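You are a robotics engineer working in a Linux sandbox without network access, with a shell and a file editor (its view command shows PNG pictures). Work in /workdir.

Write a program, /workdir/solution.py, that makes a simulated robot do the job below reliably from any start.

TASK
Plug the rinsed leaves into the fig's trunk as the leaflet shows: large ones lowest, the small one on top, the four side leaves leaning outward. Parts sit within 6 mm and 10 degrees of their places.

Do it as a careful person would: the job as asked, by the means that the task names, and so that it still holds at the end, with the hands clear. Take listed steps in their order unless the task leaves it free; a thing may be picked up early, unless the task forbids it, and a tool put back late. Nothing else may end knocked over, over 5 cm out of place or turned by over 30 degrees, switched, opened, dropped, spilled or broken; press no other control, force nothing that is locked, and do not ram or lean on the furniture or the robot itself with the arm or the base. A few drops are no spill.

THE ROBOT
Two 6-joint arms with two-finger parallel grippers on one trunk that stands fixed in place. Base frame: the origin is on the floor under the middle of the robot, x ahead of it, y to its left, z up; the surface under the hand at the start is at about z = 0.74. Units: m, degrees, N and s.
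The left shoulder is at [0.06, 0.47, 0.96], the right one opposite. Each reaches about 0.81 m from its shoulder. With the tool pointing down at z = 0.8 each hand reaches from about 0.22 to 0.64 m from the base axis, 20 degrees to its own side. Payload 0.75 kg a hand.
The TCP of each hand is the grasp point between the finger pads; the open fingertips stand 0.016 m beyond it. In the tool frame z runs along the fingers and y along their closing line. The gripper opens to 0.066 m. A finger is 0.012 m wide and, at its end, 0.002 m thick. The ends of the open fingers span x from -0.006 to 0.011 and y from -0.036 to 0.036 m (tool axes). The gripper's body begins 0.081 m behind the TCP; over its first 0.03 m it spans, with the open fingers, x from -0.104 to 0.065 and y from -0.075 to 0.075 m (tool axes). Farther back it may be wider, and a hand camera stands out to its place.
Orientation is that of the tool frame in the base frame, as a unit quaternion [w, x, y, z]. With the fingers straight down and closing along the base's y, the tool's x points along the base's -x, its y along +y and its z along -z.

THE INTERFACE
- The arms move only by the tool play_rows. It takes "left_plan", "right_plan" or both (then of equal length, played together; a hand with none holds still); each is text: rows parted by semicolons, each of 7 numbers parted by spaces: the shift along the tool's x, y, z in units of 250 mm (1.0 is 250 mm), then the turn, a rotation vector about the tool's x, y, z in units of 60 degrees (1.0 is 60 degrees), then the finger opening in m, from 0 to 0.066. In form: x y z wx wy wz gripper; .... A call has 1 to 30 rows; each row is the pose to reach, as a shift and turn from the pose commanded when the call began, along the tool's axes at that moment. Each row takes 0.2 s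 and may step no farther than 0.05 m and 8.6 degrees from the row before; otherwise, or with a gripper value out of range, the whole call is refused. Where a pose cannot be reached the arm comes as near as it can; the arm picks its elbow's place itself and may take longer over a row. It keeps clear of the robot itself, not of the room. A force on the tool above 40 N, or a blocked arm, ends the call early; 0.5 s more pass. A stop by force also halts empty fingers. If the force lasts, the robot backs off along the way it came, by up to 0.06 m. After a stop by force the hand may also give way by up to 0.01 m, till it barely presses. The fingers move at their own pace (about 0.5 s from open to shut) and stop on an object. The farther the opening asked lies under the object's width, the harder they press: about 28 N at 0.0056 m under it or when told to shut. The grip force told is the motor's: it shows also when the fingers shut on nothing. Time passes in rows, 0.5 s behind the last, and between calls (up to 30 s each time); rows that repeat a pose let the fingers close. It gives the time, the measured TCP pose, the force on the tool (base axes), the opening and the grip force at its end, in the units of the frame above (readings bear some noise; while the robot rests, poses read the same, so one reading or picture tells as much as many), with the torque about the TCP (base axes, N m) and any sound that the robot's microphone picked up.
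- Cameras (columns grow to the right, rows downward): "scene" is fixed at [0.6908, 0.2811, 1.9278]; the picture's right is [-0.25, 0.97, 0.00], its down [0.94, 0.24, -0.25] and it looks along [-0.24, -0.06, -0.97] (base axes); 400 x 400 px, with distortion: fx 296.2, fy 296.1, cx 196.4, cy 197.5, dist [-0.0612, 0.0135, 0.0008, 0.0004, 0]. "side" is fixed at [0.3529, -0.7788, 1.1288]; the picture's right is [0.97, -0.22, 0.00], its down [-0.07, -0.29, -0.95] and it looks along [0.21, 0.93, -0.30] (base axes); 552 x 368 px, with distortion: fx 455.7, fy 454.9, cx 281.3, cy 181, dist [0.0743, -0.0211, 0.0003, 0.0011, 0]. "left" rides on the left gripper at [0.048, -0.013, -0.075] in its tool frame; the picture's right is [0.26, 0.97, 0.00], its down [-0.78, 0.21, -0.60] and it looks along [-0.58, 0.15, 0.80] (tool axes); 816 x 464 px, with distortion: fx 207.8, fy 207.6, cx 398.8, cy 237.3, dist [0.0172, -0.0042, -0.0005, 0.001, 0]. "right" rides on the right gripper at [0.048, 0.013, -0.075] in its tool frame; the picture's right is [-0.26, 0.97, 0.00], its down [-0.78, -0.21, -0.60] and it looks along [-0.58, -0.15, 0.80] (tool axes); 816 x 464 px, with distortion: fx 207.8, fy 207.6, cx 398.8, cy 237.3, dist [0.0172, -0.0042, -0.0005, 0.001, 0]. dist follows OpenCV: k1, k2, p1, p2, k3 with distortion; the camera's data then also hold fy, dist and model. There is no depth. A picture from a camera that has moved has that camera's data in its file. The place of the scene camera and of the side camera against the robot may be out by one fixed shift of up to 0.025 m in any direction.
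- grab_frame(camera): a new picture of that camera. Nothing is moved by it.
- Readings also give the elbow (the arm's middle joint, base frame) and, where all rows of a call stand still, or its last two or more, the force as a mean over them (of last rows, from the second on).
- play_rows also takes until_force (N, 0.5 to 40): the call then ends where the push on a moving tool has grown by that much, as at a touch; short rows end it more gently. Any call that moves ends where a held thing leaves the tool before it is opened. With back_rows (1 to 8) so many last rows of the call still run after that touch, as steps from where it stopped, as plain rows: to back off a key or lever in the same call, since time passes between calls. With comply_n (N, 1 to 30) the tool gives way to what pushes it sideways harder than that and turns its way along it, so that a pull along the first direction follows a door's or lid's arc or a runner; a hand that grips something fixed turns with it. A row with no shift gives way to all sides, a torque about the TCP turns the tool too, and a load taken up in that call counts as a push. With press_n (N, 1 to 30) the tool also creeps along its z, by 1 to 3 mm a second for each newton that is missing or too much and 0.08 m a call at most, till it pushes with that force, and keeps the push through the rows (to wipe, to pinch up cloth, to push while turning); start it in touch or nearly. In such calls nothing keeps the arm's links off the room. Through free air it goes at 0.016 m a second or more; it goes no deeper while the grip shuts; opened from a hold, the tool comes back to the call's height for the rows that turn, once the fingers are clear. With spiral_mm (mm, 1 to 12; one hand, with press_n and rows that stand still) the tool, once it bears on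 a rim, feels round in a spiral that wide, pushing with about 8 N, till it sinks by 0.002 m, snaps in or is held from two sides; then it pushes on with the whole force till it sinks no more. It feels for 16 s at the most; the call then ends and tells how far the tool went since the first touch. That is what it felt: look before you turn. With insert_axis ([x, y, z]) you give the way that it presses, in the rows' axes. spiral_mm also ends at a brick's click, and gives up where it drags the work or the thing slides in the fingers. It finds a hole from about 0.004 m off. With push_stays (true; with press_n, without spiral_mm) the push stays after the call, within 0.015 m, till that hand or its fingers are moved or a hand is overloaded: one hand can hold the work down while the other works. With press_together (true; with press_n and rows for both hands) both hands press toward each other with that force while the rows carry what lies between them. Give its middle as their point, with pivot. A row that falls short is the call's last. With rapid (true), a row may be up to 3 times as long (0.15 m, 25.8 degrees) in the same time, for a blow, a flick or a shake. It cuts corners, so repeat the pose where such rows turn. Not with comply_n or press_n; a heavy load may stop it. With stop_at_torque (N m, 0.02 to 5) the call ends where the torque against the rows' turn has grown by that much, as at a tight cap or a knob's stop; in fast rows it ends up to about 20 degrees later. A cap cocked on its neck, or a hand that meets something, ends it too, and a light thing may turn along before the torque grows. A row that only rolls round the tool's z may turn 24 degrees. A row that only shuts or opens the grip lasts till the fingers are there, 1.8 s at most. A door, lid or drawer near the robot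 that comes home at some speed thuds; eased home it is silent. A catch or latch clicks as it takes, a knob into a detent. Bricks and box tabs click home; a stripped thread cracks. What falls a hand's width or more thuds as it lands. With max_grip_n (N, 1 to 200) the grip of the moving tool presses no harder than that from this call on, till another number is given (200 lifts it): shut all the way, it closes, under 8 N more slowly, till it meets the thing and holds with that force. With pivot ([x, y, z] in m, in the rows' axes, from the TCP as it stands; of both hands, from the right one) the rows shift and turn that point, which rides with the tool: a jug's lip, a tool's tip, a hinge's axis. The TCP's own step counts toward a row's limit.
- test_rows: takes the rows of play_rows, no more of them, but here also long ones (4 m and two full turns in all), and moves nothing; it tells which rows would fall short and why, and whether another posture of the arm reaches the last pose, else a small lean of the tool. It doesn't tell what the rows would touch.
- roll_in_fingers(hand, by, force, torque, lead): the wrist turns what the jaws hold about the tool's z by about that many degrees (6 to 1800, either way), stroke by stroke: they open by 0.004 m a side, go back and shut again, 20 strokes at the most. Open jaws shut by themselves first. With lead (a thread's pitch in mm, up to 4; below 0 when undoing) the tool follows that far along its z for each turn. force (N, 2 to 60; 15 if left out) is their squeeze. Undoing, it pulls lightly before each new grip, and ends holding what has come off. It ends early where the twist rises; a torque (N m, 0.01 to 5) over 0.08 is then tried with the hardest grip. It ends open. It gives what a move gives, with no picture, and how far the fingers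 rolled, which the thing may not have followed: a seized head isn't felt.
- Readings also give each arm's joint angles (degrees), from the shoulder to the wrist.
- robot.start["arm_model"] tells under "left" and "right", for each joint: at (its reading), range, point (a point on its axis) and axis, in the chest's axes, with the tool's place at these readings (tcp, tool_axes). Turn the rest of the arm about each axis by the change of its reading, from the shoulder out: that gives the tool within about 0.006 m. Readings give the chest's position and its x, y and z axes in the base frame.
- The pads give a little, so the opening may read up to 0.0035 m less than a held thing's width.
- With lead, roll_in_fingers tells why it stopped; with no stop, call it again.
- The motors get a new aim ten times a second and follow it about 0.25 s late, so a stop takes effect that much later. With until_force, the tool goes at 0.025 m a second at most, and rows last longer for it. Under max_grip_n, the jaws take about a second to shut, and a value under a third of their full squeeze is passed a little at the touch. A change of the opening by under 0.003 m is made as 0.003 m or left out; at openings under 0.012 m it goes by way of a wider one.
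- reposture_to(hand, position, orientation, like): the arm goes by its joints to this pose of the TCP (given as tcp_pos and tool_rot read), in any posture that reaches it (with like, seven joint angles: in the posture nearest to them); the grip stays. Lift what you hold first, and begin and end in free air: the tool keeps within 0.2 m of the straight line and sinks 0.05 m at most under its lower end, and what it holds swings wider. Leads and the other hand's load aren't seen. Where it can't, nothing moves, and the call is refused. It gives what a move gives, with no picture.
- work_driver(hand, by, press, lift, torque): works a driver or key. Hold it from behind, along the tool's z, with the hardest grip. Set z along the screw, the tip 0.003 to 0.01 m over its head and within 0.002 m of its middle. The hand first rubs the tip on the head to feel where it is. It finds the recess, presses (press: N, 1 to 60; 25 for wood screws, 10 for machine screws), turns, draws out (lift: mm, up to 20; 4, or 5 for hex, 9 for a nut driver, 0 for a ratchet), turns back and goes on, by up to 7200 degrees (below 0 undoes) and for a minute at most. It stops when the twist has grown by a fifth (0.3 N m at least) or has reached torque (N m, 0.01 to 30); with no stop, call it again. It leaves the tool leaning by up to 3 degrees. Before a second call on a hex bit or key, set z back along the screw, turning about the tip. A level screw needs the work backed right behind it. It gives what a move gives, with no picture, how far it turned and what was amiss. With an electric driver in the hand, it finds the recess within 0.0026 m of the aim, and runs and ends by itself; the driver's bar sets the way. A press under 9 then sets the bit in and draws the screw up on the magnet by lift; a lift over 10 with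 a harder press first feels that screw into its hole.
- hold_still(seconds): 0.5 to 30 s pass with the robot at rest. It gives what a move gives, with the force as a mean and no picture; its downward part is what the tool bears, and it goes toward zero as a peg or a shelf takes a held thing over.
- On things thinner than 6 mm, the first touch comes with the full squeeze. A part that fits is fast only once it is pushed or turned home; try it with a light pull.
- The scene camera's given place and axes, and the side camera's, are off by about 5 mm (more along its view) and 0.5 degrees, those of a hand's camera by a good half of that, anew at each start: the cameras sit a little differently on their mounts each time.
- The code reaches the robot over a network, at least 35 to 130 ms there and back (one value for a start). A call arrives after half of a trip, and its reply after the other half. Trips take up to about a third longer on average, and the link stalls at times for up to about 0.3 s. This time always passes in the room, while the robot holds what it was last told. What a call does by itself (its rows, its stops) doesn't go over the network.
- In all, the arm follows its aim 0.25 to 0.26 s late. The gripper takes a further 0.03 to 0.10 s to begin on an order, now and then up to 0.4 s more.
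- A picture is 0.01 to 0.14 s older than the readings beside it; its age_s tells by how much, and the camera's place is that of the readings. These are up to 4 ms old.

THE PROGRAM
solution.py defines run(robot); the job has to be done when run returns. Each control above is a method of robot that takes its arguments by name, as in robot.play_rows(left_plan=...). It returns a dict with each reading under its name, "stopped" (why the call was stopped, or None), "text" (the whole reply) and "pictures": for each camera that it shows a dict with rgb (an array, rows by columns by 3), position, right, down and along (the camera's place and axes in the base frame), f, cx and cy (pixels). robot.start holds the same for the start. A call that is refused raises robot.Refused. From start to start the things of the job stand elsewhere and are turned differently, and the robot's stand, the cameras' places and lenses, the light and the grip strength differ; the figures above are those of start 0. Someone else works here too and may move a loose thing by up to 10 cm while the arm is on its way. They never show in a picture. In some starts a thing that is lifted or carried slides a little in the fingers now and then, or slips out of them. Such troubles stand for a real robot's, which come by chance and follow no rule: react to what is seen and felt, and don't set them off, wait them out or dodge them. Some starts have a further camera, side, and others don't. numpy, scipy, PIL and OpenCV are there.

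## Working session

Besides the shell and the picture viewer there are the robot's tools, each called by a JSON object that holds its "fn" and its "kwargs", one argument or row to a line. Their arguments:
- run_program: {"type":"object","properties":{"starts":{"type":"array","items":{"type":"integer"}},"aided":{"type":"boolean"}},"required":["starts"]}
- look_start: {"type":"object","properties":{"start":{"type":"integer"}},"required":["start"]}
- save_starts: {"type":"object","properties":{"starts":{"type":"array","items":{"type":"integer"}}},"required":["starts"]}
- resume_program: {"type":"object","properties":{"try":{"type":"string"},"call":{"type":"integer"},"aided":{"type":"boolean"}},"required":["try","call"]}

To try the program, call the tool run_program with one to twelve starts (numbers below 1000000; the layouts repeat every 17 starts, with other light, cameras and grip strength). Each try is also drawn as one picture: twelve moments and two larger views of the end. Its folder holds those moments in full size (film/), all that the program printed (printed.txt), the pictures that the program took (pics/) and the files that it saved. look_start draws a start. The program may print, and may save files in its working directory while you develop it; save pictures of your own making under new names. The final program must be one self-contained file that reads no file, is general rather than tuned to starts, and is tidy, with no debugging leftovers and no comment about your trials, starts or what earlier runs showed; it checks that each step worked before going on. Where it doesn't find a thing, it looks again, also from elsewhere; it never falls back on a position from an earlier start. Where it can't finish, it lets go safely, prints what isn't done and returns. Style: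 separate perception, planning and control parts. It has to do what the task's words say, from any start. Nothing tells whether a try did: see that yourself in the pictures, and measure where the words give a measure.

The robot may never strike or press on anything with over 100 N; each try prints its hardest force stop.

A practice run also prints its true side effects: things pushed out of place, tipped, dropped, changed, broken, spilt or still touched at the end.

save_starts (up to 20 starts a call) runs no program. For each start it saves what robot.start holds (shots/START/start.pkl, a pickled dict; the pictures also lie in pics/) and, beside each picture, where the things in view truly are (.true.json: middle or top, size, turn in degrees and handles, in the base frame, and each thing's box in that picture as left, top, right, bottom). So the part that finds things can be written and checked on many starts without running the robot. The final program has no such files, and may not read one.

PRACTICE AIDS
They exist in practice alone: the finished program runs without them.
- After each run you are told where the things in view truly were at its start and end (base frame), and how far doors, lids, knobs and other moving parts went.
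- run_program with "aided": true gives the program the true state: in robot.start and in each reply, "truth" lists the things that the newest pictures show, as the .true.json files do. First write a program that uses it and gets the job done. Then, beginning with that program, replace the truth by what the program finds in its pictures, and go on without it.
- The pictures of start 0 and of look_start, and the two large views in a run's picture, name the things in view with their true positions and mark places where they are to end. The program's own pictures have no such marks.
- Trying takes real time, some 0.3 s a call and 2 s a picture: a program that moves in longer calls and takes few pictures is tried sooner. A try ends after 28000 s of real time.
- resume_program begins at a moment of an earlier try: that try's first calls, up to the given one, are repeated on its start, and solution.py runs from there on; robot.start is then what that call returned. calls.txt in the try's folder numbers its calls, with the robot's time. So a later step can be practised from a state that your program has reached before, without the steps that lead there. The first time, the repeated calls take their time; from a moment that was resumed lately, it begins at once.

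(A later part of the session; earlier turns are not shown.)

View /workdir/tmp/scenes.png

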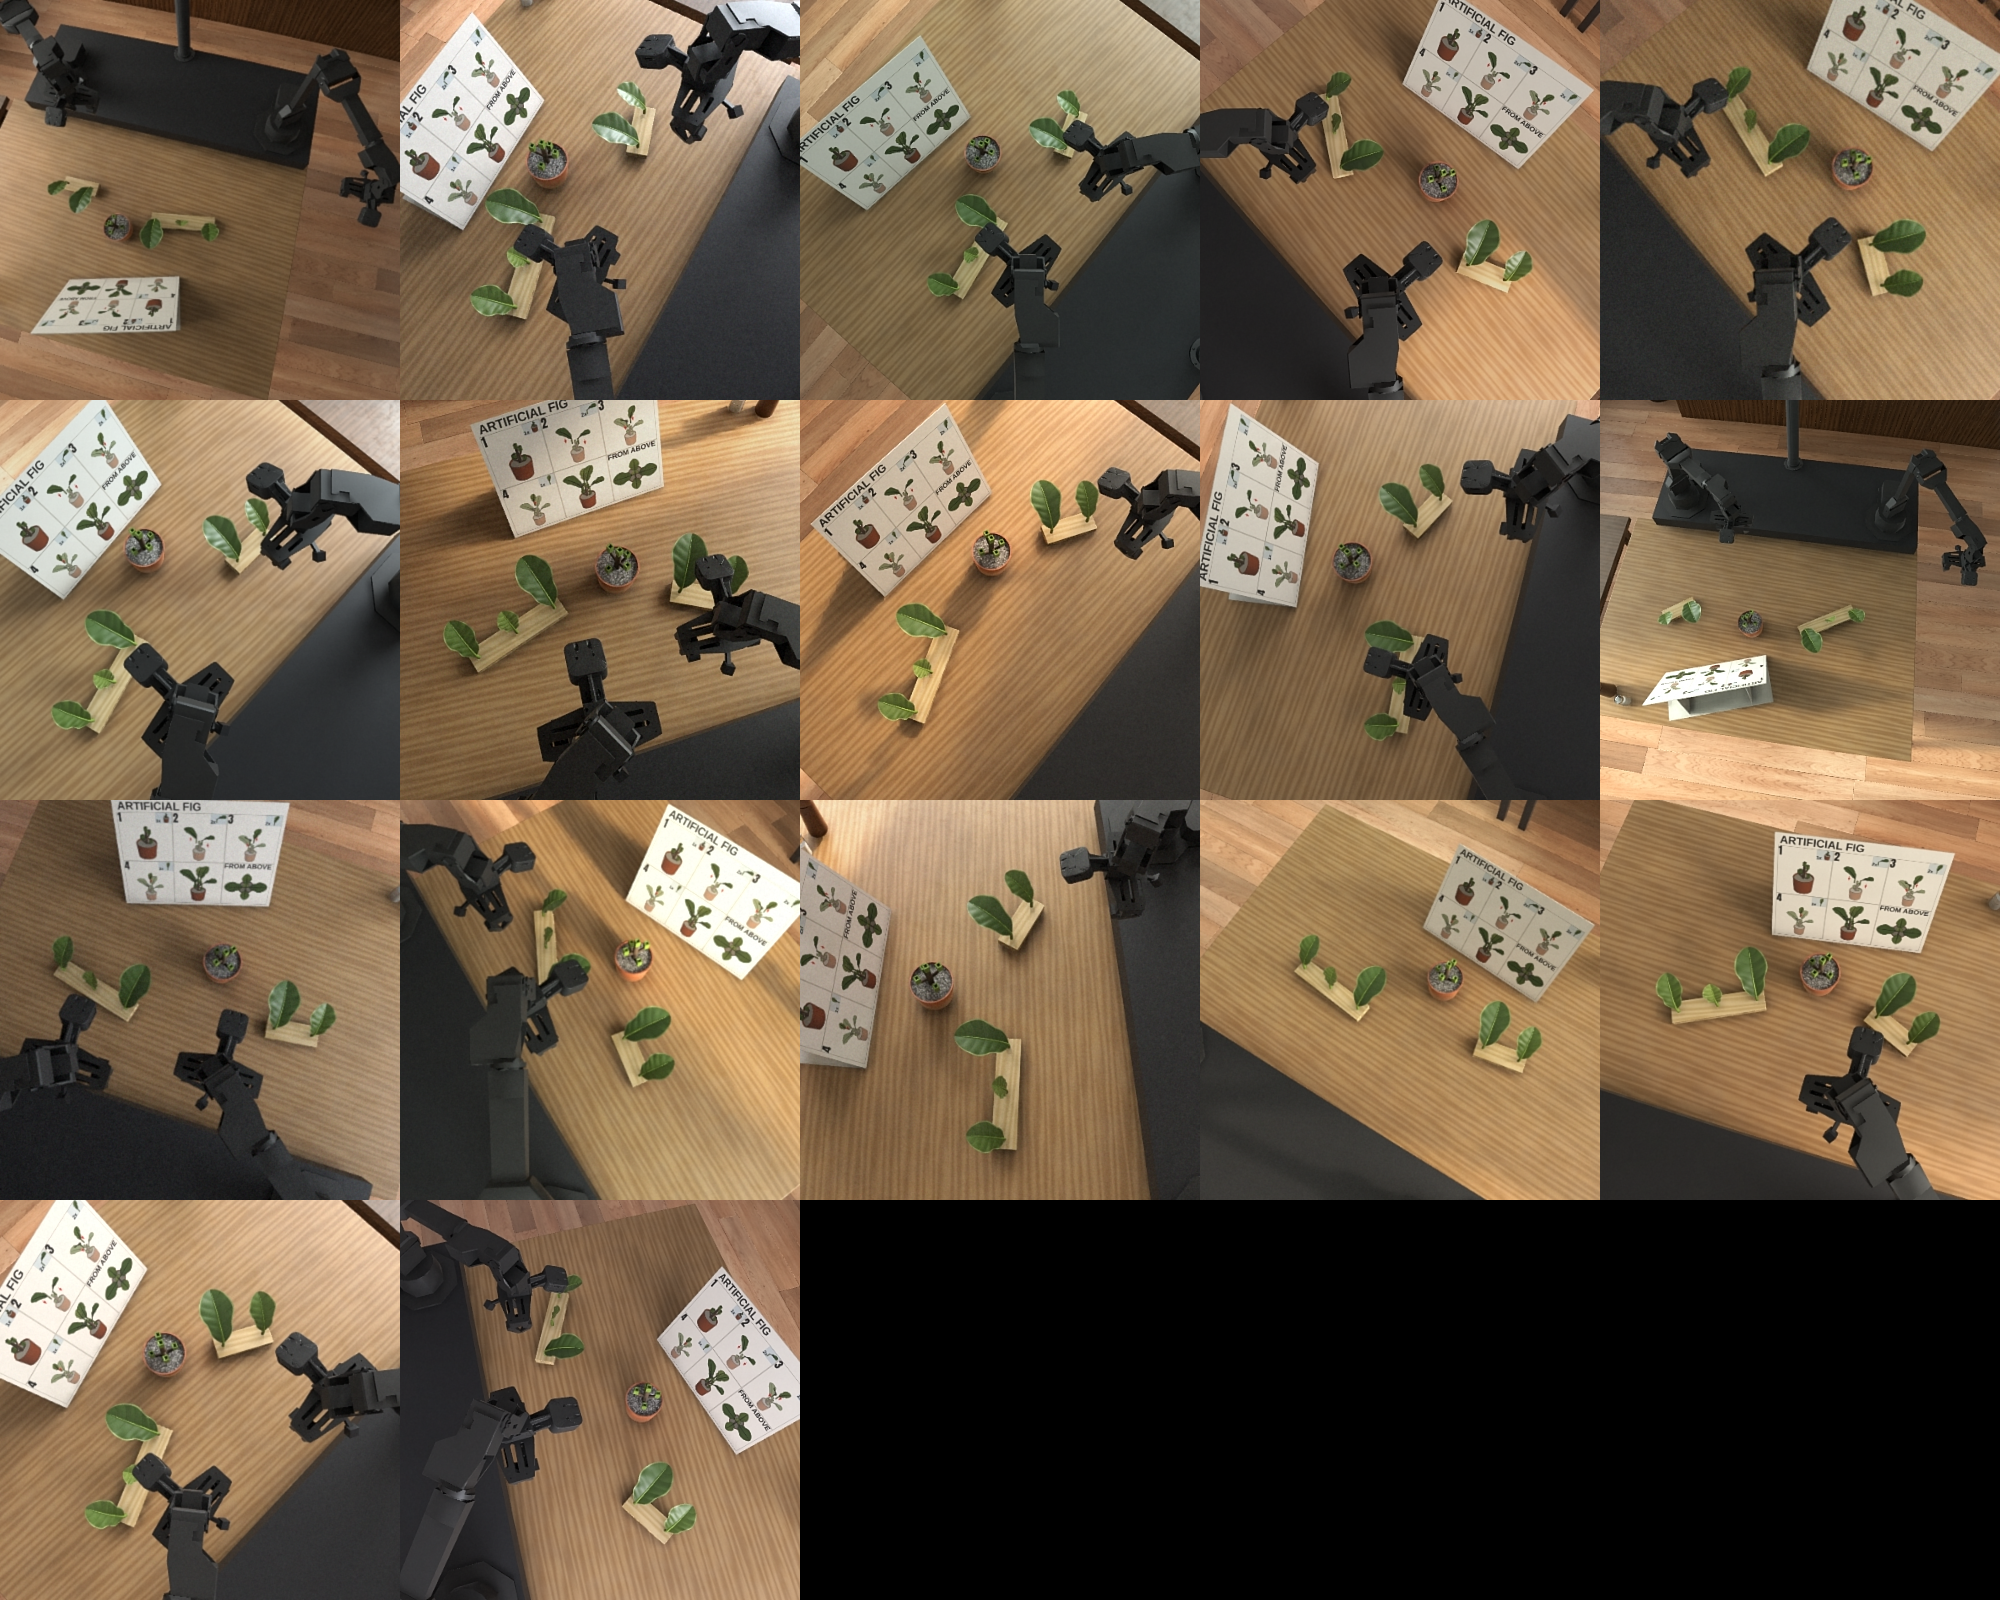

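View /workdir/tmp/sides.png

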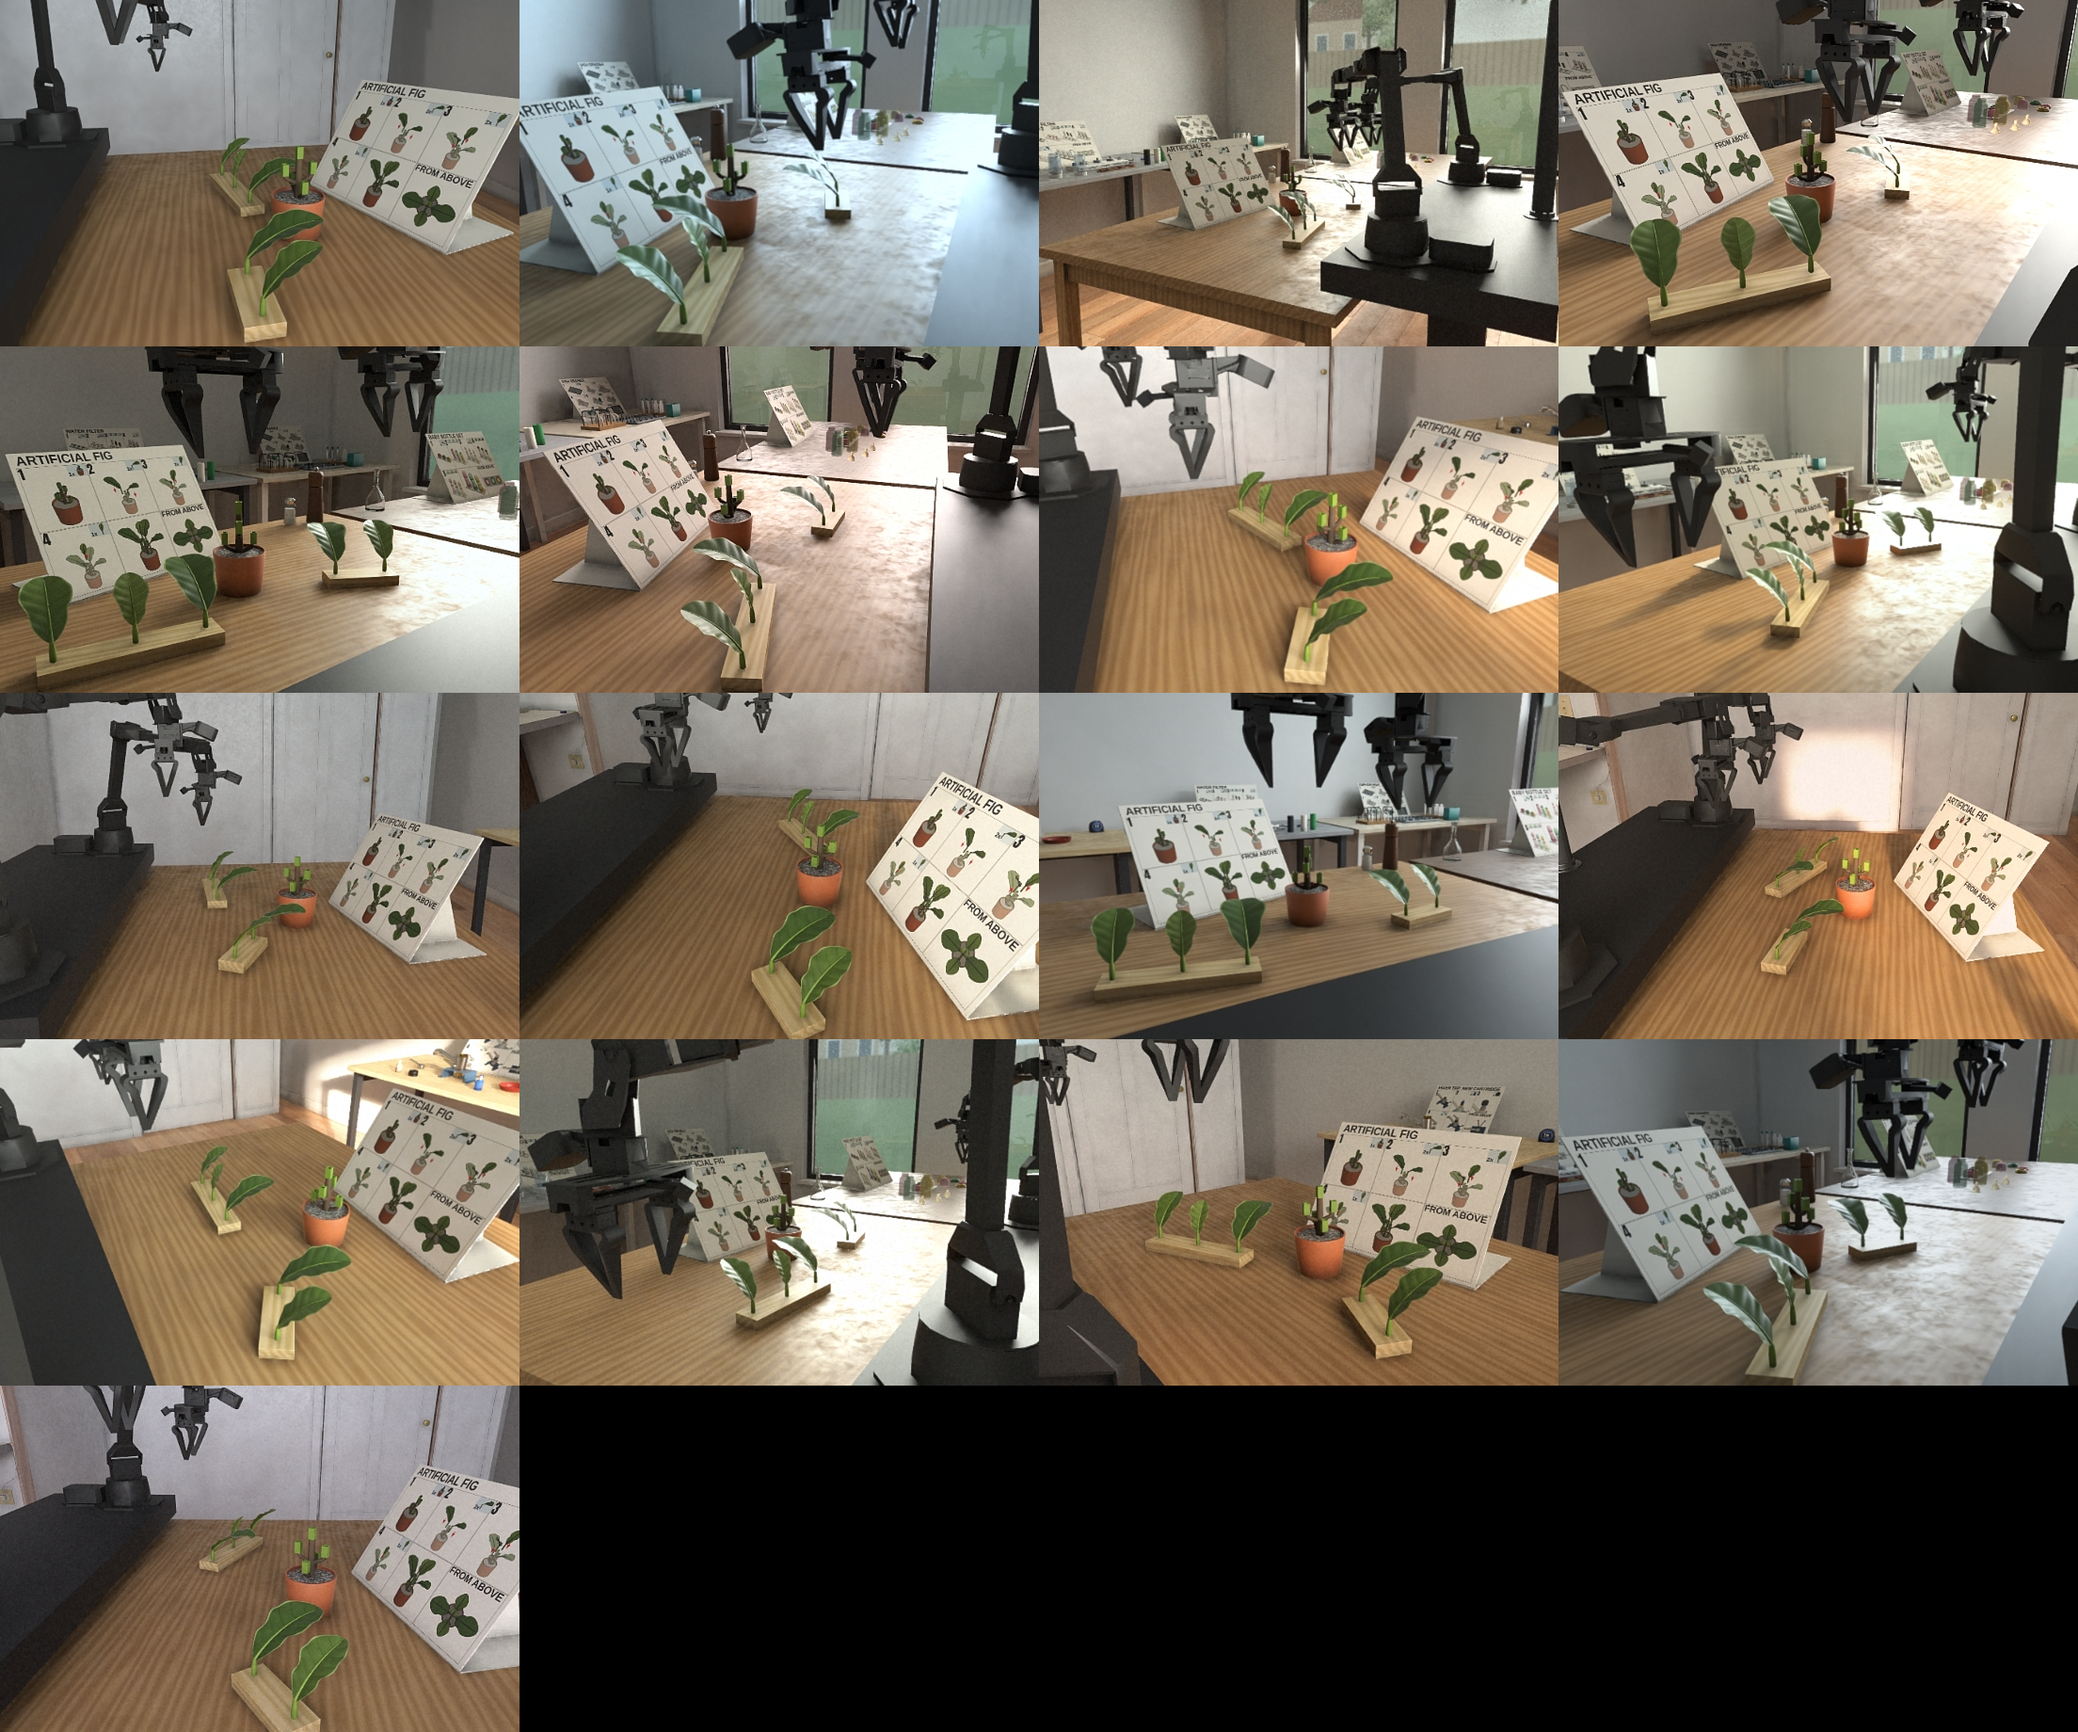

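```bash
cd /workdir; mkdir -p dev; cat > dev/kin.py <<'E'
import numpy as np
from scipy.spatial.transform import Rotation as Rot
def qmat(q): return Rot.from_quat([q[1],q[2],q[3],q[0]]).as_matrix()
def matq(R):
    q=Rot.from_matrix(R).as_quat(); return [q[3],q[0],q[1],q[2]]
def rv(v): return Rot.from_rotvec(v).as_matrix()
def logr(R): return Rot.from_matrix(R).as_rotvec()
def unit(v): v=np.asarray(v,float); return v/np.linalg.norm(v)
J=[0,1,3,4,5,6]
class Model:
    def __init__(s,m,chest_p,chest_axes):
        C=np.array(chest_axes).T; cp=np.array(chest_p)
        s.at=np.radians(np.array(m['at'])[J]); s.rng=np.radians(np.array(m['range'])[J])
        s.pt=np.array(m['point'])[J]@C.T+cp; s.ax=np.array([unit(a) for a in np.array(m['axis'])[J]])@C.T
        s.p0=C@np.array(m['tcp'])+cp; R=C@np.array(m['tool_axes']).T
        u,_,vt=np.linalg.svd(R); s.R0=u@vt
    def fk(s,q,full=False):
        R=np.eye(3);t=np.zeros(3);P=[];A=[]
        for i in range(6):
            P.append(R@s.pt[i]+t);A.append(R@s.ax[i])
            Ri=rv(s.ax[i]*(q[i]-s.at[i])); t=R@(s.pt[i]-Ri@s.pt[i])+t; R=R@Ri
        p=R@s.p0+t; Rt=R@s.R0
        return (p,Rt,np.array(P),np.array(A)) if full else (p,Rt)
E
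python3 - <<'E'
import sys; sys.path.insert(0,'/workdir/dev')
from kin import *
import pickle
np.set_printoptions(precision=4,suppress=True)
for s in (0,1,5):
  d=pickle.load(open(f'/workdir/shots/{s}/start.pkl','rb'))
  for h in ('left','right'):
    m=Model(d['arm_model'][h],d['chest position'],d['chest axes'])
    p,R,P,A=m.fk(np.radians([0,0,90,0,0,0]),True)
    print(h,p,R.T.ravel());print(np.c_[P,A])
E
```

```text
left [0.6194 0.4701 1.2601] [ 0.0008 -0.0008 -1.      0.      1.     -0.0008  1.     -0.      0.0008]
[[ 0.0601  0.4701  0.912   0.      0.     -1.    ]
 [ 0.0601  0.4701  0.96    0.0001  1.      0.    ]
 [ 0.1197  0.4701  1.26    0.0001  1.     -0.    ]
 [ 0.3196  0.47    1.26   -1.      0.0002  0.    ]
 [ 0.4196  0.47    1.26    0.0001  1.     -0.    ]
 [ 0.5244  0.4701  1.2601 -1.      0.0001  0.    ]]
right [ 0.6191 -0.47    1.2601] [ 0.0009  0.0009 -1.      0.0001  1.      0.0009  1.     -0.0001  0.0009]
[[ 0.0599 -0.4699  0.9119  0.      0.      1.    ]
 [ 0.0599 -0.4699  0.96    0.0002  1.      0.    ]
 [ 0.1195 -0.4699  1.26    0.0002  1.     -0.    ]
 [ 0.3195 -0.4699  1.26    1.     -0.0002  0.    ]
 [ 0.4194 -0.47    1.26    0.0001  1.      0.    ]
 [ 0.5241 -0.47    1.2601  1.     -0.0001  0.0001]]
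left [0.6194 0.4702 1.26  ] [ 0.0007 -0.0008 -1.      0.0001  1.     -0.0008  1.     -0.0001  0.0007]
[[ 0.0601  0.4703  0.912   0.      0.     -1.    ]
 [ 0.0601  0.4703  0.96    0.0001  1.      0.    ]
 [ 0.1197  0.4703  1.26    0.0001  1.      0.    ]
 [ 0.3197  0.4703  1.26   -1.      0.0002  0.    ]
 [ 0.4196  0.4703  1.26    0.0001  1.     -0.0001]
 [ 0.5244  0.4703  1.26   -1.      0.0001  0.0001]]
right [ 0.6191 -0.4699  1.2601] [ 0.0008  0.0008 -1.      0.0002  1.      0.0008  1.     -0.0002  0.0008]
[[ 0.0599 -0.4697  0.9119  0.      0.      1.    ]
 [ 0.0599 -0.4697  0.96    0.0002  1.      0.    ]
 [ 0.1195 -0.4697  1.26    0.0002  1.      0.    ]
 [ 0.3194 -0.4698  1.26    1.     -0.0002  0.    ]
 [ 0.4194 -0.4698  1.26    0.0002  1.     -0.0001]
 [ 0.5241 -0.4698  1.2601  1.     -0.0002  0.0001]]
left [0.6193 0.4697 1.2601] [ 0.0008 -0.0007 -1.      0.0004  1.     -0.0007  1.     -0.0004  0.0008]
[[ 0.0601  0.4699  0.912   0.      0.     -1.    ]
 [ 0.0601  0.4699  0.96    0.0002  1.      0.    ]
 [ 0.1196  0.4698  1.26    0.0002  1.     -0.    ]
 [ 0.3196  0.4698  1.26   -1.      0.0003  0.    ]
 [ 0.4196  0.4698  1.26    0.0003  1.      0.    ]
 [ 0.5244  0.4698  1.26   -1.      0.0003 -0.    ]]
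right [ 0.6192 -0.4702  1.26  ] [ 0.0009  0.0008 -1.      0.0002  1.      0.0008  1.     -0.0002  0.0009]
[[ 0.0599 -0.4701  0.9119  0.      0.      1.    ]
 [ 0.0599 -0.4701  0.96    0.0002  1.      0.    ]
 [ 0.1195 -0.4701  1.2599  0.0002  1.     -0.    ]
 [ 0.3195 -0.4702  1.2599  1.     -0.0002 -0.    ]
 [ 0.4195 -0.4702  1.2599  0.0002  1.      0.0001]
 [ 0.5242 -0.4702  1.2599  1.     -0.0002  0.0001]]
```

```bash
cd /workdir; cat > dev/lib0.py <<'E'
import numpy as np, pickle, cv2
from scipy.spatial.transform import Rotation as Rot
def qmat(q): return Rot.from_quat([q[1],q[2],q[3],q[0]]).as_matrix()
def matq(R):
    q=Rot.from_matrix(R).as_quat(); return [float(q[3]),float(q[0]),float(q[1]),float(q[2])]
def rv(v): return Rot.from_rotvec(v).as_matrix()
def logr(R): return Rot.from_matrix(R).as_rotvec()
def unit(v): v=np.asarray(v,float); return v/np.linalg.norm(v)
def tool(az,pitch,roll=0):
    a,p=np.radians([az,pitch])
    z=np.array([np.cos(a)*np.cos(p),np.sin(a)*np.cos(p),-np.sin(p)]); y=np.array([-np.sin(a),np.cos(a),0])
    return np.c_[np.cross(y,z),y,z]@rv([0,0,np.radians(roll)])
class Arm:
    def __init__(s,robot,h):
        s.r=robot;s.h=h;s.last=robot.start;s.p,s.R=s.meas();s.g=0.066
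    def meas(s): return np.array(s.last[s.h+'_tcp_pos']),qmat(s.last[s.h+'_tool_rot'])
    def go(s,p,R,g=None,step=0.03,hold=2,**kw):
        if g is not None: s.g=g
        while True:
            d=s.R.T@(np.array(p)-s.p); w=logr(s.R.T@R)
            n=int(max(1,np.ceil(np.linalg.norm(d)/step),np.ceil(np.degrees(np.linalg.norm(w))/7)))
            m=min(n,28)
            ks=list(range(1,m+1))+[m]*hold
            rows=';'.join(' '.join('%.5f'%v for v in [*(d*k/n/.25),*(np.degrees(w)*k/n/60),s.g]) for k in ks)
            s.last=s.r.play_rows(**{s.h+'_plan':rows},**kw)
            s.p=s.p+s.R@d*m/n; s.R=s.R@rv(w*m/n)
            if m==n or s.last['stopped']: break
        mp,mR=s.meas()
        print(s.h,'err mm',np.round((mp-s.p)*1e3,1),'deg',np.round(np.degrees(logr(mR@s.R.T)),1),s.last['stopped'],s.last[s.h+'_joint angles'],s.last[s.h+'_ft_force'],list(s.last.get('pictures',{})))
        return s.last
E
cat dev/lib0.py > solution.py; cat >> solution.py <<'E'
def run(robot):
    import os
    print(os.getcwd(), os.listdir('.'))
    try: print(os.listdir('/workdir'))
    except Exception as e: print(e)
    T=robot.start['truth']; print(T)
    pot=np.array([0.595,-0.037,0.74])
    R=Arm(robot,'right');L=Arm(robot,'left')
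    log=[]
    def shot(a):
        r=robot.grab_frame(camera=a.h); log.append(r)
    L.go([0.35,0.35,1.0],tool(0,60))
    print(L.last['text'])
    shot(L); print(log[-1]['text'], log[-1].keys())
    for p,az,pi in [([.5,-.12,1.0],35,70),([.54,-.08,.97],35,60),([.565,-.06,.945],35,60),([.52,-.09,.9],35,30),([.545,-.075,.88],35,30),([.52,-.09,1.0],35,30),([.68,-.03,1.0],25,30),([.7,.0,.97],25,35),([.52,-.09,1.0],35,30),([.35,-.25,.95],20,50),([.39,-.23,.83],20,50),([.41,-.222,.80],20,45),([.35,-.25,.95],20,50)]:
        R.go(p,tool(az,pi)); shot(R)
    for p,az,pi in [([.33,.2,.9],0,55),([.38,.19,.81],0,45),([.33,.2,.9],0,55)]:
        L.go(p,tool(az,pi)); shot(L)
    pickle.dump(log,open('log.pkl','wb'))
E
```

```text
(no output)
```

{"fn": "run_program", "kwargs": {
  "starts": [2],
  "aided": true
}}

```text
start 2: the program ran to its end; ended at 33 s after 34 calls; force stops 0; side effects: none; picture: runs/003_start2/film.png
truly, at the start (base frame, m): potted fig trunk middle [0.595, -0.037, 0.829], turned -77.0 degrees; medium fig leaf middle [0.443, 0.304, 0.8], turned 9.0 degrees; small fig leaf middle [0.437, 0.197, 0.801], turned 9.0 degrees; large fig leaf middle [0.498, 0.1, 0.795], turned 9.0 degrees; large fig leaf middle [0.482, -0.195, 0.795], turned 19.0 degrees; medium fig leaf middle [0.496, -0.301, 0.8], turned 19.0 degrees; drying block middle [0.423, 0.195, 0.751], turned -81.0 degrees; drying block middle [0.444, -0.264, 0.751], turned -71.0 degrees
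truly, at the end (base frame, m): potted fig trunk middle [0.595, -0.037, 0.829], turned -77.0 degrees; medium fig leaf middle [0.443, 0.304, 0.8], turned 9.0 degrees; small fig leaf middle [0.437, 0.197, 0.801], turned 9.0 degrees; large fig leaf middle [0.498, 0.1, 0.795], turned 9.0 degrees; large fig leaf middle [0.482, -0.195, 0.795], turned 19.0 degrees; medium fig leaf middle [0.496, -0.301, 0.8], turned 19.0 degrees; drying block middle [0.423, 0.195, 0.751], turned -81.0 degrees; drying block middle [0.444, -0.264, 0.751], turned -71.0 degrees
t_tcp_pos: [0.3275, -0.1321, 1.0128]
right_tool_rot: [-0.003, -0.001, 1.0, -0.007]
right_ft_force: [-1.6, -1.3, -0.9]
right_mean force: [-1.39, -1.71, -1.25]
right_ft_torque: [0.13, -0.01, 0.01]
right_width: 0.0659
right_grip_force: 0.1
right_joint angles: [51.8, 14.9, 0.0, 79.3, -0.2, 86.7, 51.6]
right_elbow: [0.143, -0.3639, 1.2349]
left joints allow a turn about the tool's z of: [210.0, -130.0]
chest position: [0.0001, 0.0001, 0.9599]
chest axes: [[1.0, 0.0, 0.0], [0.0, 1.0, 0.0], [0.0, 0.0, 1.0]]
taken dict_keys(['stopped', 'text', 'taken', 'truth', 'pictures'])
right err mm [-2.5 -1.7  1.7] deg [-0.3  0.3 -0.3] None [39.1, 27.8, 0.0, 63.6, -1.6, 69.1, 4.7] [-5.5, -5.1, -0.3] []
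right err mm [-1.   0.7  1.5] deg [ 0.3  0.3 -0.1] None [39.9, 34.8, 0.0, 60.5, -2.6, 54.9, 6.0] [-3.4, -2.7, 0.3] []
right err mm [-1.7  0.9  1.8] deg [ 0.4  0.2 -0.2] None [39.9, 43.8, 0.0, 49.1, -2.5, 57.3, 5.9] [-9.1, -7.0, -1.3] []
right err mm [14.   6.6 -0.7] deg [-4.6  7.5 -0.6] None [40.7, 30.7, 0.0, 92.1, -37.9, 7.7, 42.0] [6.2, 4.9, -3.7] []
right err mm [5.8 5.4 7.5] deg [-4.4  6.5 -0.1] None [40.6, 35.4, 0.0, 86.9, -37.2, 7.1, 40.5] [-3.8, -3.6, 2.1] []
right err mm [23.  14.2 -6.3] deg [-5.2  7.6 -0.2] None [40.6, 25.2, 0.0, 81.4, -11.5, 23.2, 14.3] [-0.4, 1.4, -4.5] []
right err mm [-25.   -0.2  -4.6] deg [-3.9  6.6  2.8] None [38.9, 60.4, 0.0, 17.9, -11.7, 50.5, 13.8] [-6.8, -5.4, 0.4] []
right err mm [-45.  -30.3  24.8] deg [-1.7  2.1  2.9] None [38.9, 60.5, 0.0, 17.8, -11.7, 50.5, 13.8] [-5.6, -4.4, 0.3] []
right err mm [-36.9 -40.7  25.4] deg [-2.4  2.6  2.4] None [39.4, 7.5, 0.0, 104.8, -9.2, 11.4, 9.8] [5.4, 5.7, -0.7] []
right err mm [-35.2 -50.9  45.1] deg [-1.5  1.5  2.9] None [41.3, -29.6, 0.0, 138.6, -20.3, 36.4, 30.8] [3.7, 2.9, 1.3] []
right err mm [-33.8 -50.1  47.9] deg [-1.3  1.   2.9] None [38.5, -4.2, 0.0, 144.1, -75.6, 10.6, 87.0] [-0.1, 0.9, 0.9] []
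right err mm [-38.3 -49.3  46.3] deg [-1.4  1.3  3.3] None [38.3, 5.5, 0.0, 145.0, -138.9, 16.6, 150.6] [-1.0, 0.6, 3.4] []
right err mm [-33.5 -51.6  41. ] deg [-2.   2.2  2.9] None [40.7, -28.8, 0.0, 138.5, -19.6, 36.2, 29.7] [0.8, 0.6, -3.7] []
left err mm [-1.3  4.6  2. ] deg [-0.2 -0.2  0.3] None [60.0, 3.1, 0.0, 126.5, -48.2, 42.0, 94.8] [-2.2, 3.7, 1.3] []
left err mm [-1.4 -0.4  2.4] deg [-0.3 -0.   0. ] None [57.6, 23.9, 0.0, 124.9, -86.1, 36.6, 133.3] [-2.5, 2.7, 2.5] []
left err mm [ 0.4  0.7 -3.2] deg [ 0.  -0.2  0.3] None [60.0, 4.4, 0.0, 125.9, -48.5, 41.6, 95.2] [3.0, -5.3, -2.0] []
```

```bash
cd /workdir; ls runs/003_start2 runs/003_start2/*/; head -c 5000 runs/003_start2/printed.txt; head -c 2500 runs/003_start2/calls.txt
```

```text
runs/003_start2:
calls.txt
film
film.png
log.pkl
pics
printed.txt
solution.py

runs/003_start2/film/:
00_0s.png
01_6s.png
02_6s.png
03_13s.png
04_13s.png
05_18s.png
06_18s.png
07_24s.png
08_24s.png
09_31s.png
10_31s.png
11_33s.png

runs/003_start2/pics/:
000_left.json
000_left.png
000_right.json
000_right.png
000_scene.json
000_scene.png
000_side.json
000_side.png
002_left.json
002_left.png
004_right.json
004_right.png
007_right.json
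007_right.png
009_right.json
009_right.png
011_right.json
011_right.png
013_right.json
013_right.png
016_right.json
016_right.png
018_right.json
018_right.png
020_right.json
020_right.png
023_right.json
023_right.png
025_right.json
025_right.png
027_right.json
027_right.png
030_right.json
030_right.png
032_right.json
032_right.png
034_left.json
034_left.png
037_left.json
037_left.png
039_left.json
039_left.png
/workdir/runs/003_start2 ['.link', 'solution.py', 'printed.txt', 'pics']
['shots', 'solution.py', 'dev', 'tmp', 'sheet.py', 'pics', 'start0', 'runs']
[{'name': 'potted fig trunk', 'centre': [0.595, -0.037, 0.829], 'size': [0.104, 0.104, 0.178], 'yaw': -77.0, 'tilt': 0, 'foot_top_z': [0.74, 0.918]}, {'name': 'medium fig leaf', 'centre': [0.443, 0.304, 0.8], 'size': [0.08, 0.064, 0.114], 'yaw': 9.0, 'tilt': 2, 'foot_top_z': [0.741, 0.858]}, {'name': 'small fig leaf', 'centre': [0.437, 0.197, 0.801], 'size': [0.033, 0.048, 0.114], 'yaw': 9.0, 'tilt': 2, 'foot_top_z': [0.743, 0.858]}, {'name': 'large fig leaf', 'centre': [0.498, 0.1, 0.795], 'size': [0.122, 0.081, 0.108], 'yaw': 9.0, 'tilt': 2, 'foot_top_z': [0.739, 0.852]}, {'name': 'large fig leaf', 'centre': [0.482, -0.195, 0.795], 'size': [0.122, 0.081, 0.108], 'yaw': 19.0, 'tilt': 2, 'foot_top_z': [0.739, 0.852]}, {'name': 'medium fig leaf', 'centre': [0.496, -0.301, 0.8], 'size': [0.08, 0.064, 0.114], 'yaw': 19.0, 'tilt': 2, 'foot_top_z': [0.741, 0.858]}, {'name': 'drying block', 'centre': [0.423, 0.195, 0.751], 'size': [0.25, 0.056, 0.022], 'yaw': -81.0, 'tilt': 0, 'foot_top_z': [0.74, 0.762]}, {'name': 'drying block', 'centre': [0.444, -0.264, 0.751], 'size': [0.145, 0.056, 0.022], 'yaw': -71.0, 'tilt': 0, 'foot_top_z': [0.74, 0.762]}]
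left err mm [-1.7 -0.8 -3.9] deg [-0.4  0.2  0.1] None [32.3, -23.0, 0.0, 130.5, -20.3, 48.5, 42.9] [3.9, -2.8, 1.7] []
t: 2.6
left_tcp_pos: [0.3483, 0.3492, 0.9961]
left_tool_rot: [0.257, -0.002, 0.966, -0.003]
left_ft_force: [3.9, -2.8, 1.7]
left_mean force: [3.69, -2.63, 0.93]
left_ft_torque: [0.04, 0.17, 0.09]
left_width: 0.0659
left_grip_force: 0.1
left_joint angles: [32.3, -23.0, 0.0, 130.5, -20.3, 48.5, 42.9]
left_elbow: [0.0072, 0.503, 1.259]
right_tcp_pos: [0.3275, -0.1321, 1.0128]
right_tool_rot: [-0.003, -0.001, 1.0, -0.007]
right_ft_force: [-1.6, -1.3, -0.9]
right_mean force: [-1.39, -1.71, -1.25]
right_ft_torque: [0.13, -0.01, 0.01]
right_width: 0.0659
right_grip_force: 0.1
right_joint angles: [51.8, 14.9, 0.0, 79.3, -0.2, 86.7, 51.6]
right_elbow: [0.143, -0.3639, 1.2349]
left joints allow a turn about the tool's z of: [210.0, -130.0]
chest position: [0.0001, 0.0001, 0.9599]
chest axes: [[1.0, 0.0, 0.0], [0.0, 1.0, 0.0], [0.0, 0.0, 1.0]]
taken dict_keys(['stopped', 'text', 'taken', 'truth', 'pictures'])
right err mm [-2.5 -1.7  1.7] deg [-0.3  0.3 -0.3] None [39.1, 27.8, 0.0, 63.6, -1.6, 69.1, 4.7] [-5.5, -5.1, -0.3] []
right err mm [-1.   0.7  1.5] deg [ 0.3  0.3 -0.1] None [39.9, 34.8, 0.0, 60.5, -2.6, 54.9, 6.0] [-3.4, -2.7, 0.3] []
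right err mm [-1.7  0.9  1.8] deg [ 0.4  0.2 -0.2] None [39.9, 43.8, 0.0, 49.1, -2.5, 57.3, 5.9] [-9.1, -7.0, -1.3] []
right err mm [14.   6.6 -0.7] deg [-4.6  7.5 -0.6] None [40.7, 30.7, 0.0, 92.1, -37.9, 7.7, 42.0] [6.2, 4.9, -3.7] []
right err mm [5.8 5.4 7.5] deg [-4.4  6.5 -0.1] None [40.6, 35.4, 0.0, 86.9, -37.2, 7.1, 40.5] [-3.8, -3.6, 2.1] []
right err mm [23.  14.2 -6.3] deg [-5.2  7.6 -0.2] None [40.6, 25.2, 0.0, 81.4, -11.5, 23.2, 14.3] [-0.4, 1.4, -4.5] []
right err mm [-25.   -0.2  -4.6] deg [-3.9  6.6  2.8] None [38.9, 60.4, 0.0, 17.9, -11.7, 50.5, 13.8] [-6.8, -5.4, 0.4] []
right err mm [-45.  -30.3  24.8] deg [-1.7  2.1  2.9] None [38.9, 60.5, 0.0, 17.8, -11.7, 50.5, 13.8] [-5.6, -4.4, 0.3] []
right err mm [-36.9 -40.7  25.4] deg [-2.4  2.6  2.4] None [39.4, 7.5, 0.0, 104.8, -9.2, 11.4, 9.8] [5.4, 5.7, -0.7] []
right err mm [-35.2 -50.9  45.1] deg [-1.5  1.5  2.9] None [41.3, -29.6, 0.0, 138.6, -20.3, 36.4, 30.8] [3.7, 2.9, 1.3] []
right err mm [-33.8 -50.1  47.9] deg [-1.3  1.   2.9] None [38.5, -4.2, 0.0, 144.1, -75.6, 10.6, 87.0] [-0.1, 0.9, 0.9] []
right err mm [-38.3 -49.3  46.3] deg [-1.4  1.3  3.3] None [38.3, 5.5, 0.0, 145.0, -138.9, 16.6, 150.6] [-1.0, 0.6, 3.4] []
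right err mm [-33.5 -51.6  41. ] deg [-2.   2.2  2.9] None [40.7, -28.8, 0.0, 138.5, -19.6, 36.2, 29.7] [0.8, 0.6, -3.7] []
left err mm [-1.3  4.6  2. ] deg [-0.2 -0.2  0.3] None [60.0, 3.1, 0.0, 126.5, -48.2, 42.0, 94.8] [-2.2, 3.7, 1.3] []
left err mm [-1.4 -0.4  2.4] deg [-0.3 -0.   0. ] None [57.6, 23.9, 0.0, 124.9, -86.1, 36.6, 133.3] [-2.5, 2.7, 2.5] []
left err mm [ 0.4  0.7 -3.2] deg [ 0.  -0.2  0.3] None [60.0, 4.4, 0.0, 125.9, -48.5, 41.6, 95.2] [3.0, -5.3, -2.0] []
1 2.6 s play_rows
2 2.6 s grab_frame
3 4.8 s play_rows
4 4.9 s grab_frame
5 6.5 s play_rows
6 6.5 s grab_frame
7 7.9 s play_rows
8 8.0 s grab_frame
9 9.3 s play_rows
10 9.4 s grab_frame
11 10.8 s play_rows
12 10.8 s grab_frame
13 12.8 s play_rows
14 12.9 s grab_frame
15 14.6 s play_rows
16 14.6 s grab_frame
17 15.4 s play_rows
18 15.4 s grab_frame
19 18.0 s play_rows
20 18.0 s grab_frame
21 20.6 s play_rows
22 20.7 s grab_frame
23 22.6 s play_rows
24 22.7 s grab_frame
25 24.2 s play_rows
26 24.2 s grab_frame
27 26.6 s play_rows
28 26.6 s grab_frame
29 29.0 s play_rows
30 29.0 s grab_frame
31 30.8 s play_rows
32 30.9 s grab_frame
33 32.7 s play_rows
34 32.7 s grab_frame
```

```bash
cd /workdir; cat > dev/mont.py <<'E'
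import sys,cv2,numpy as np
def mont(ims,cols,out):
    h=max(i.shape[0] for i in ims);w=max(i.shape[1] for i in ims)
    ims=[cv2.copyMakeBorder(i,0,h-i.shape[0],0,w-i.shape[1],cv2.BORDER_CONSTANT) for i in ims]
    while len(ims)%cols: ims.append(np.zeros_like(ims[0]))
    cv2.imwrite(out,np.vstack([np.hstack(ims[i:i+cols]) for i in range(0,len(ims),cols)]))
if __name__=='__main__':
    out,cols,sc=sys.argv[1],int(sys.argv[2]),float(sys.argv[3]); ims=[]
    for a in sys.argv[4:]:
        f,*c=a.split(':'); im=cv2.imread(f)
        if c: x0,y0,x1,y1=map(int,c[0].split(',')); im=im[y0:y1,x0:x1]
        im=cv2.resize(im,None,fx=sc,fy=sc,interpolation=cv2.INTER_CUBIC if sc>1 else cv2.INTER_AREA)
        cv2.putText(im,f.split('/')[-1][:-4],(3,12),0,.4,(0,255,255),1); ims.append(im)
    mont(ims,cols,out)
E
P=runs/003_start2/pics; python3 dev/mont.py tmp/a.png 2 1 $P/{007,009,011,013,018,030}_right.png $P/{034,037}_left.png
```

```text
(no output)
```

View /workdir/tmp/a.png

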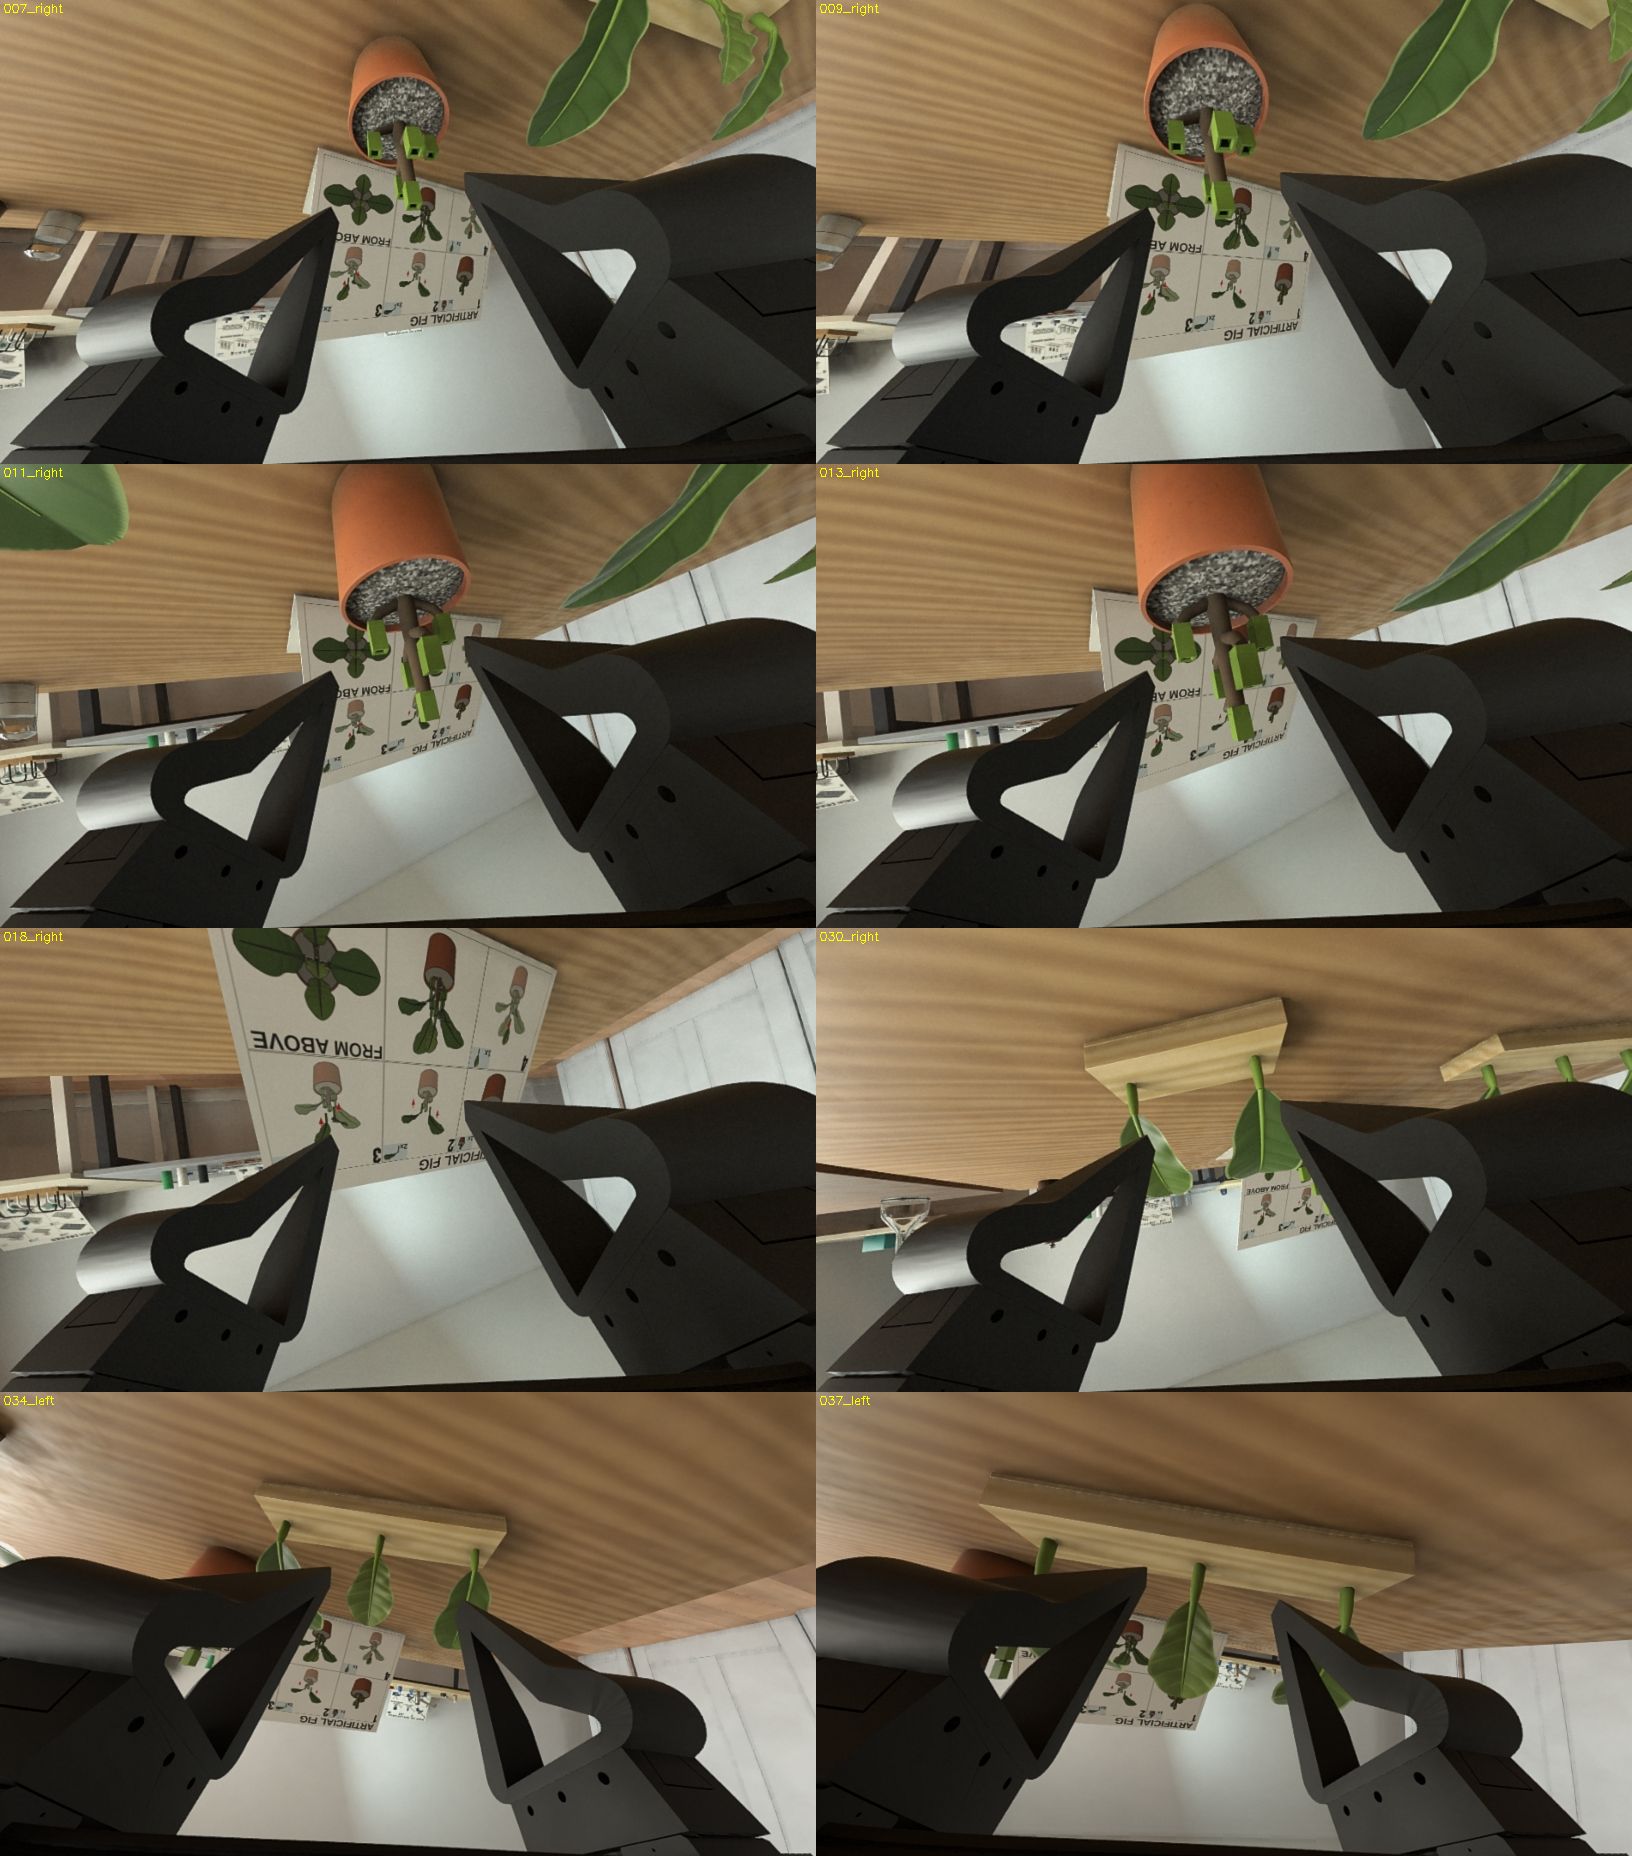

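```bash
cd /workdir; P=runs/003_start2/pics; python3 - <<'E'
import cv2,numpy as np,sys
sys.path.insert(0,'dev'); from mont import mont
P='runs/003_start2/pics/'
def c(f,x,y,w,h,s): return cv2.resize(cv2.imread(P+f)[y:y+h,x:x+w][::-1,::-1],None,fx=s,fy=s,interpolation=cv2.INTER_CUBIC)
mont([c('009_right.png',330,90,130,140,5),c('013_right.png',330,110,160,175,4),c('018_right.png',220,0,325,260,2),c('037_left.png',310,150,130,130,5)],2,'tmp/a.png')
E
```

```text
(no output)
```

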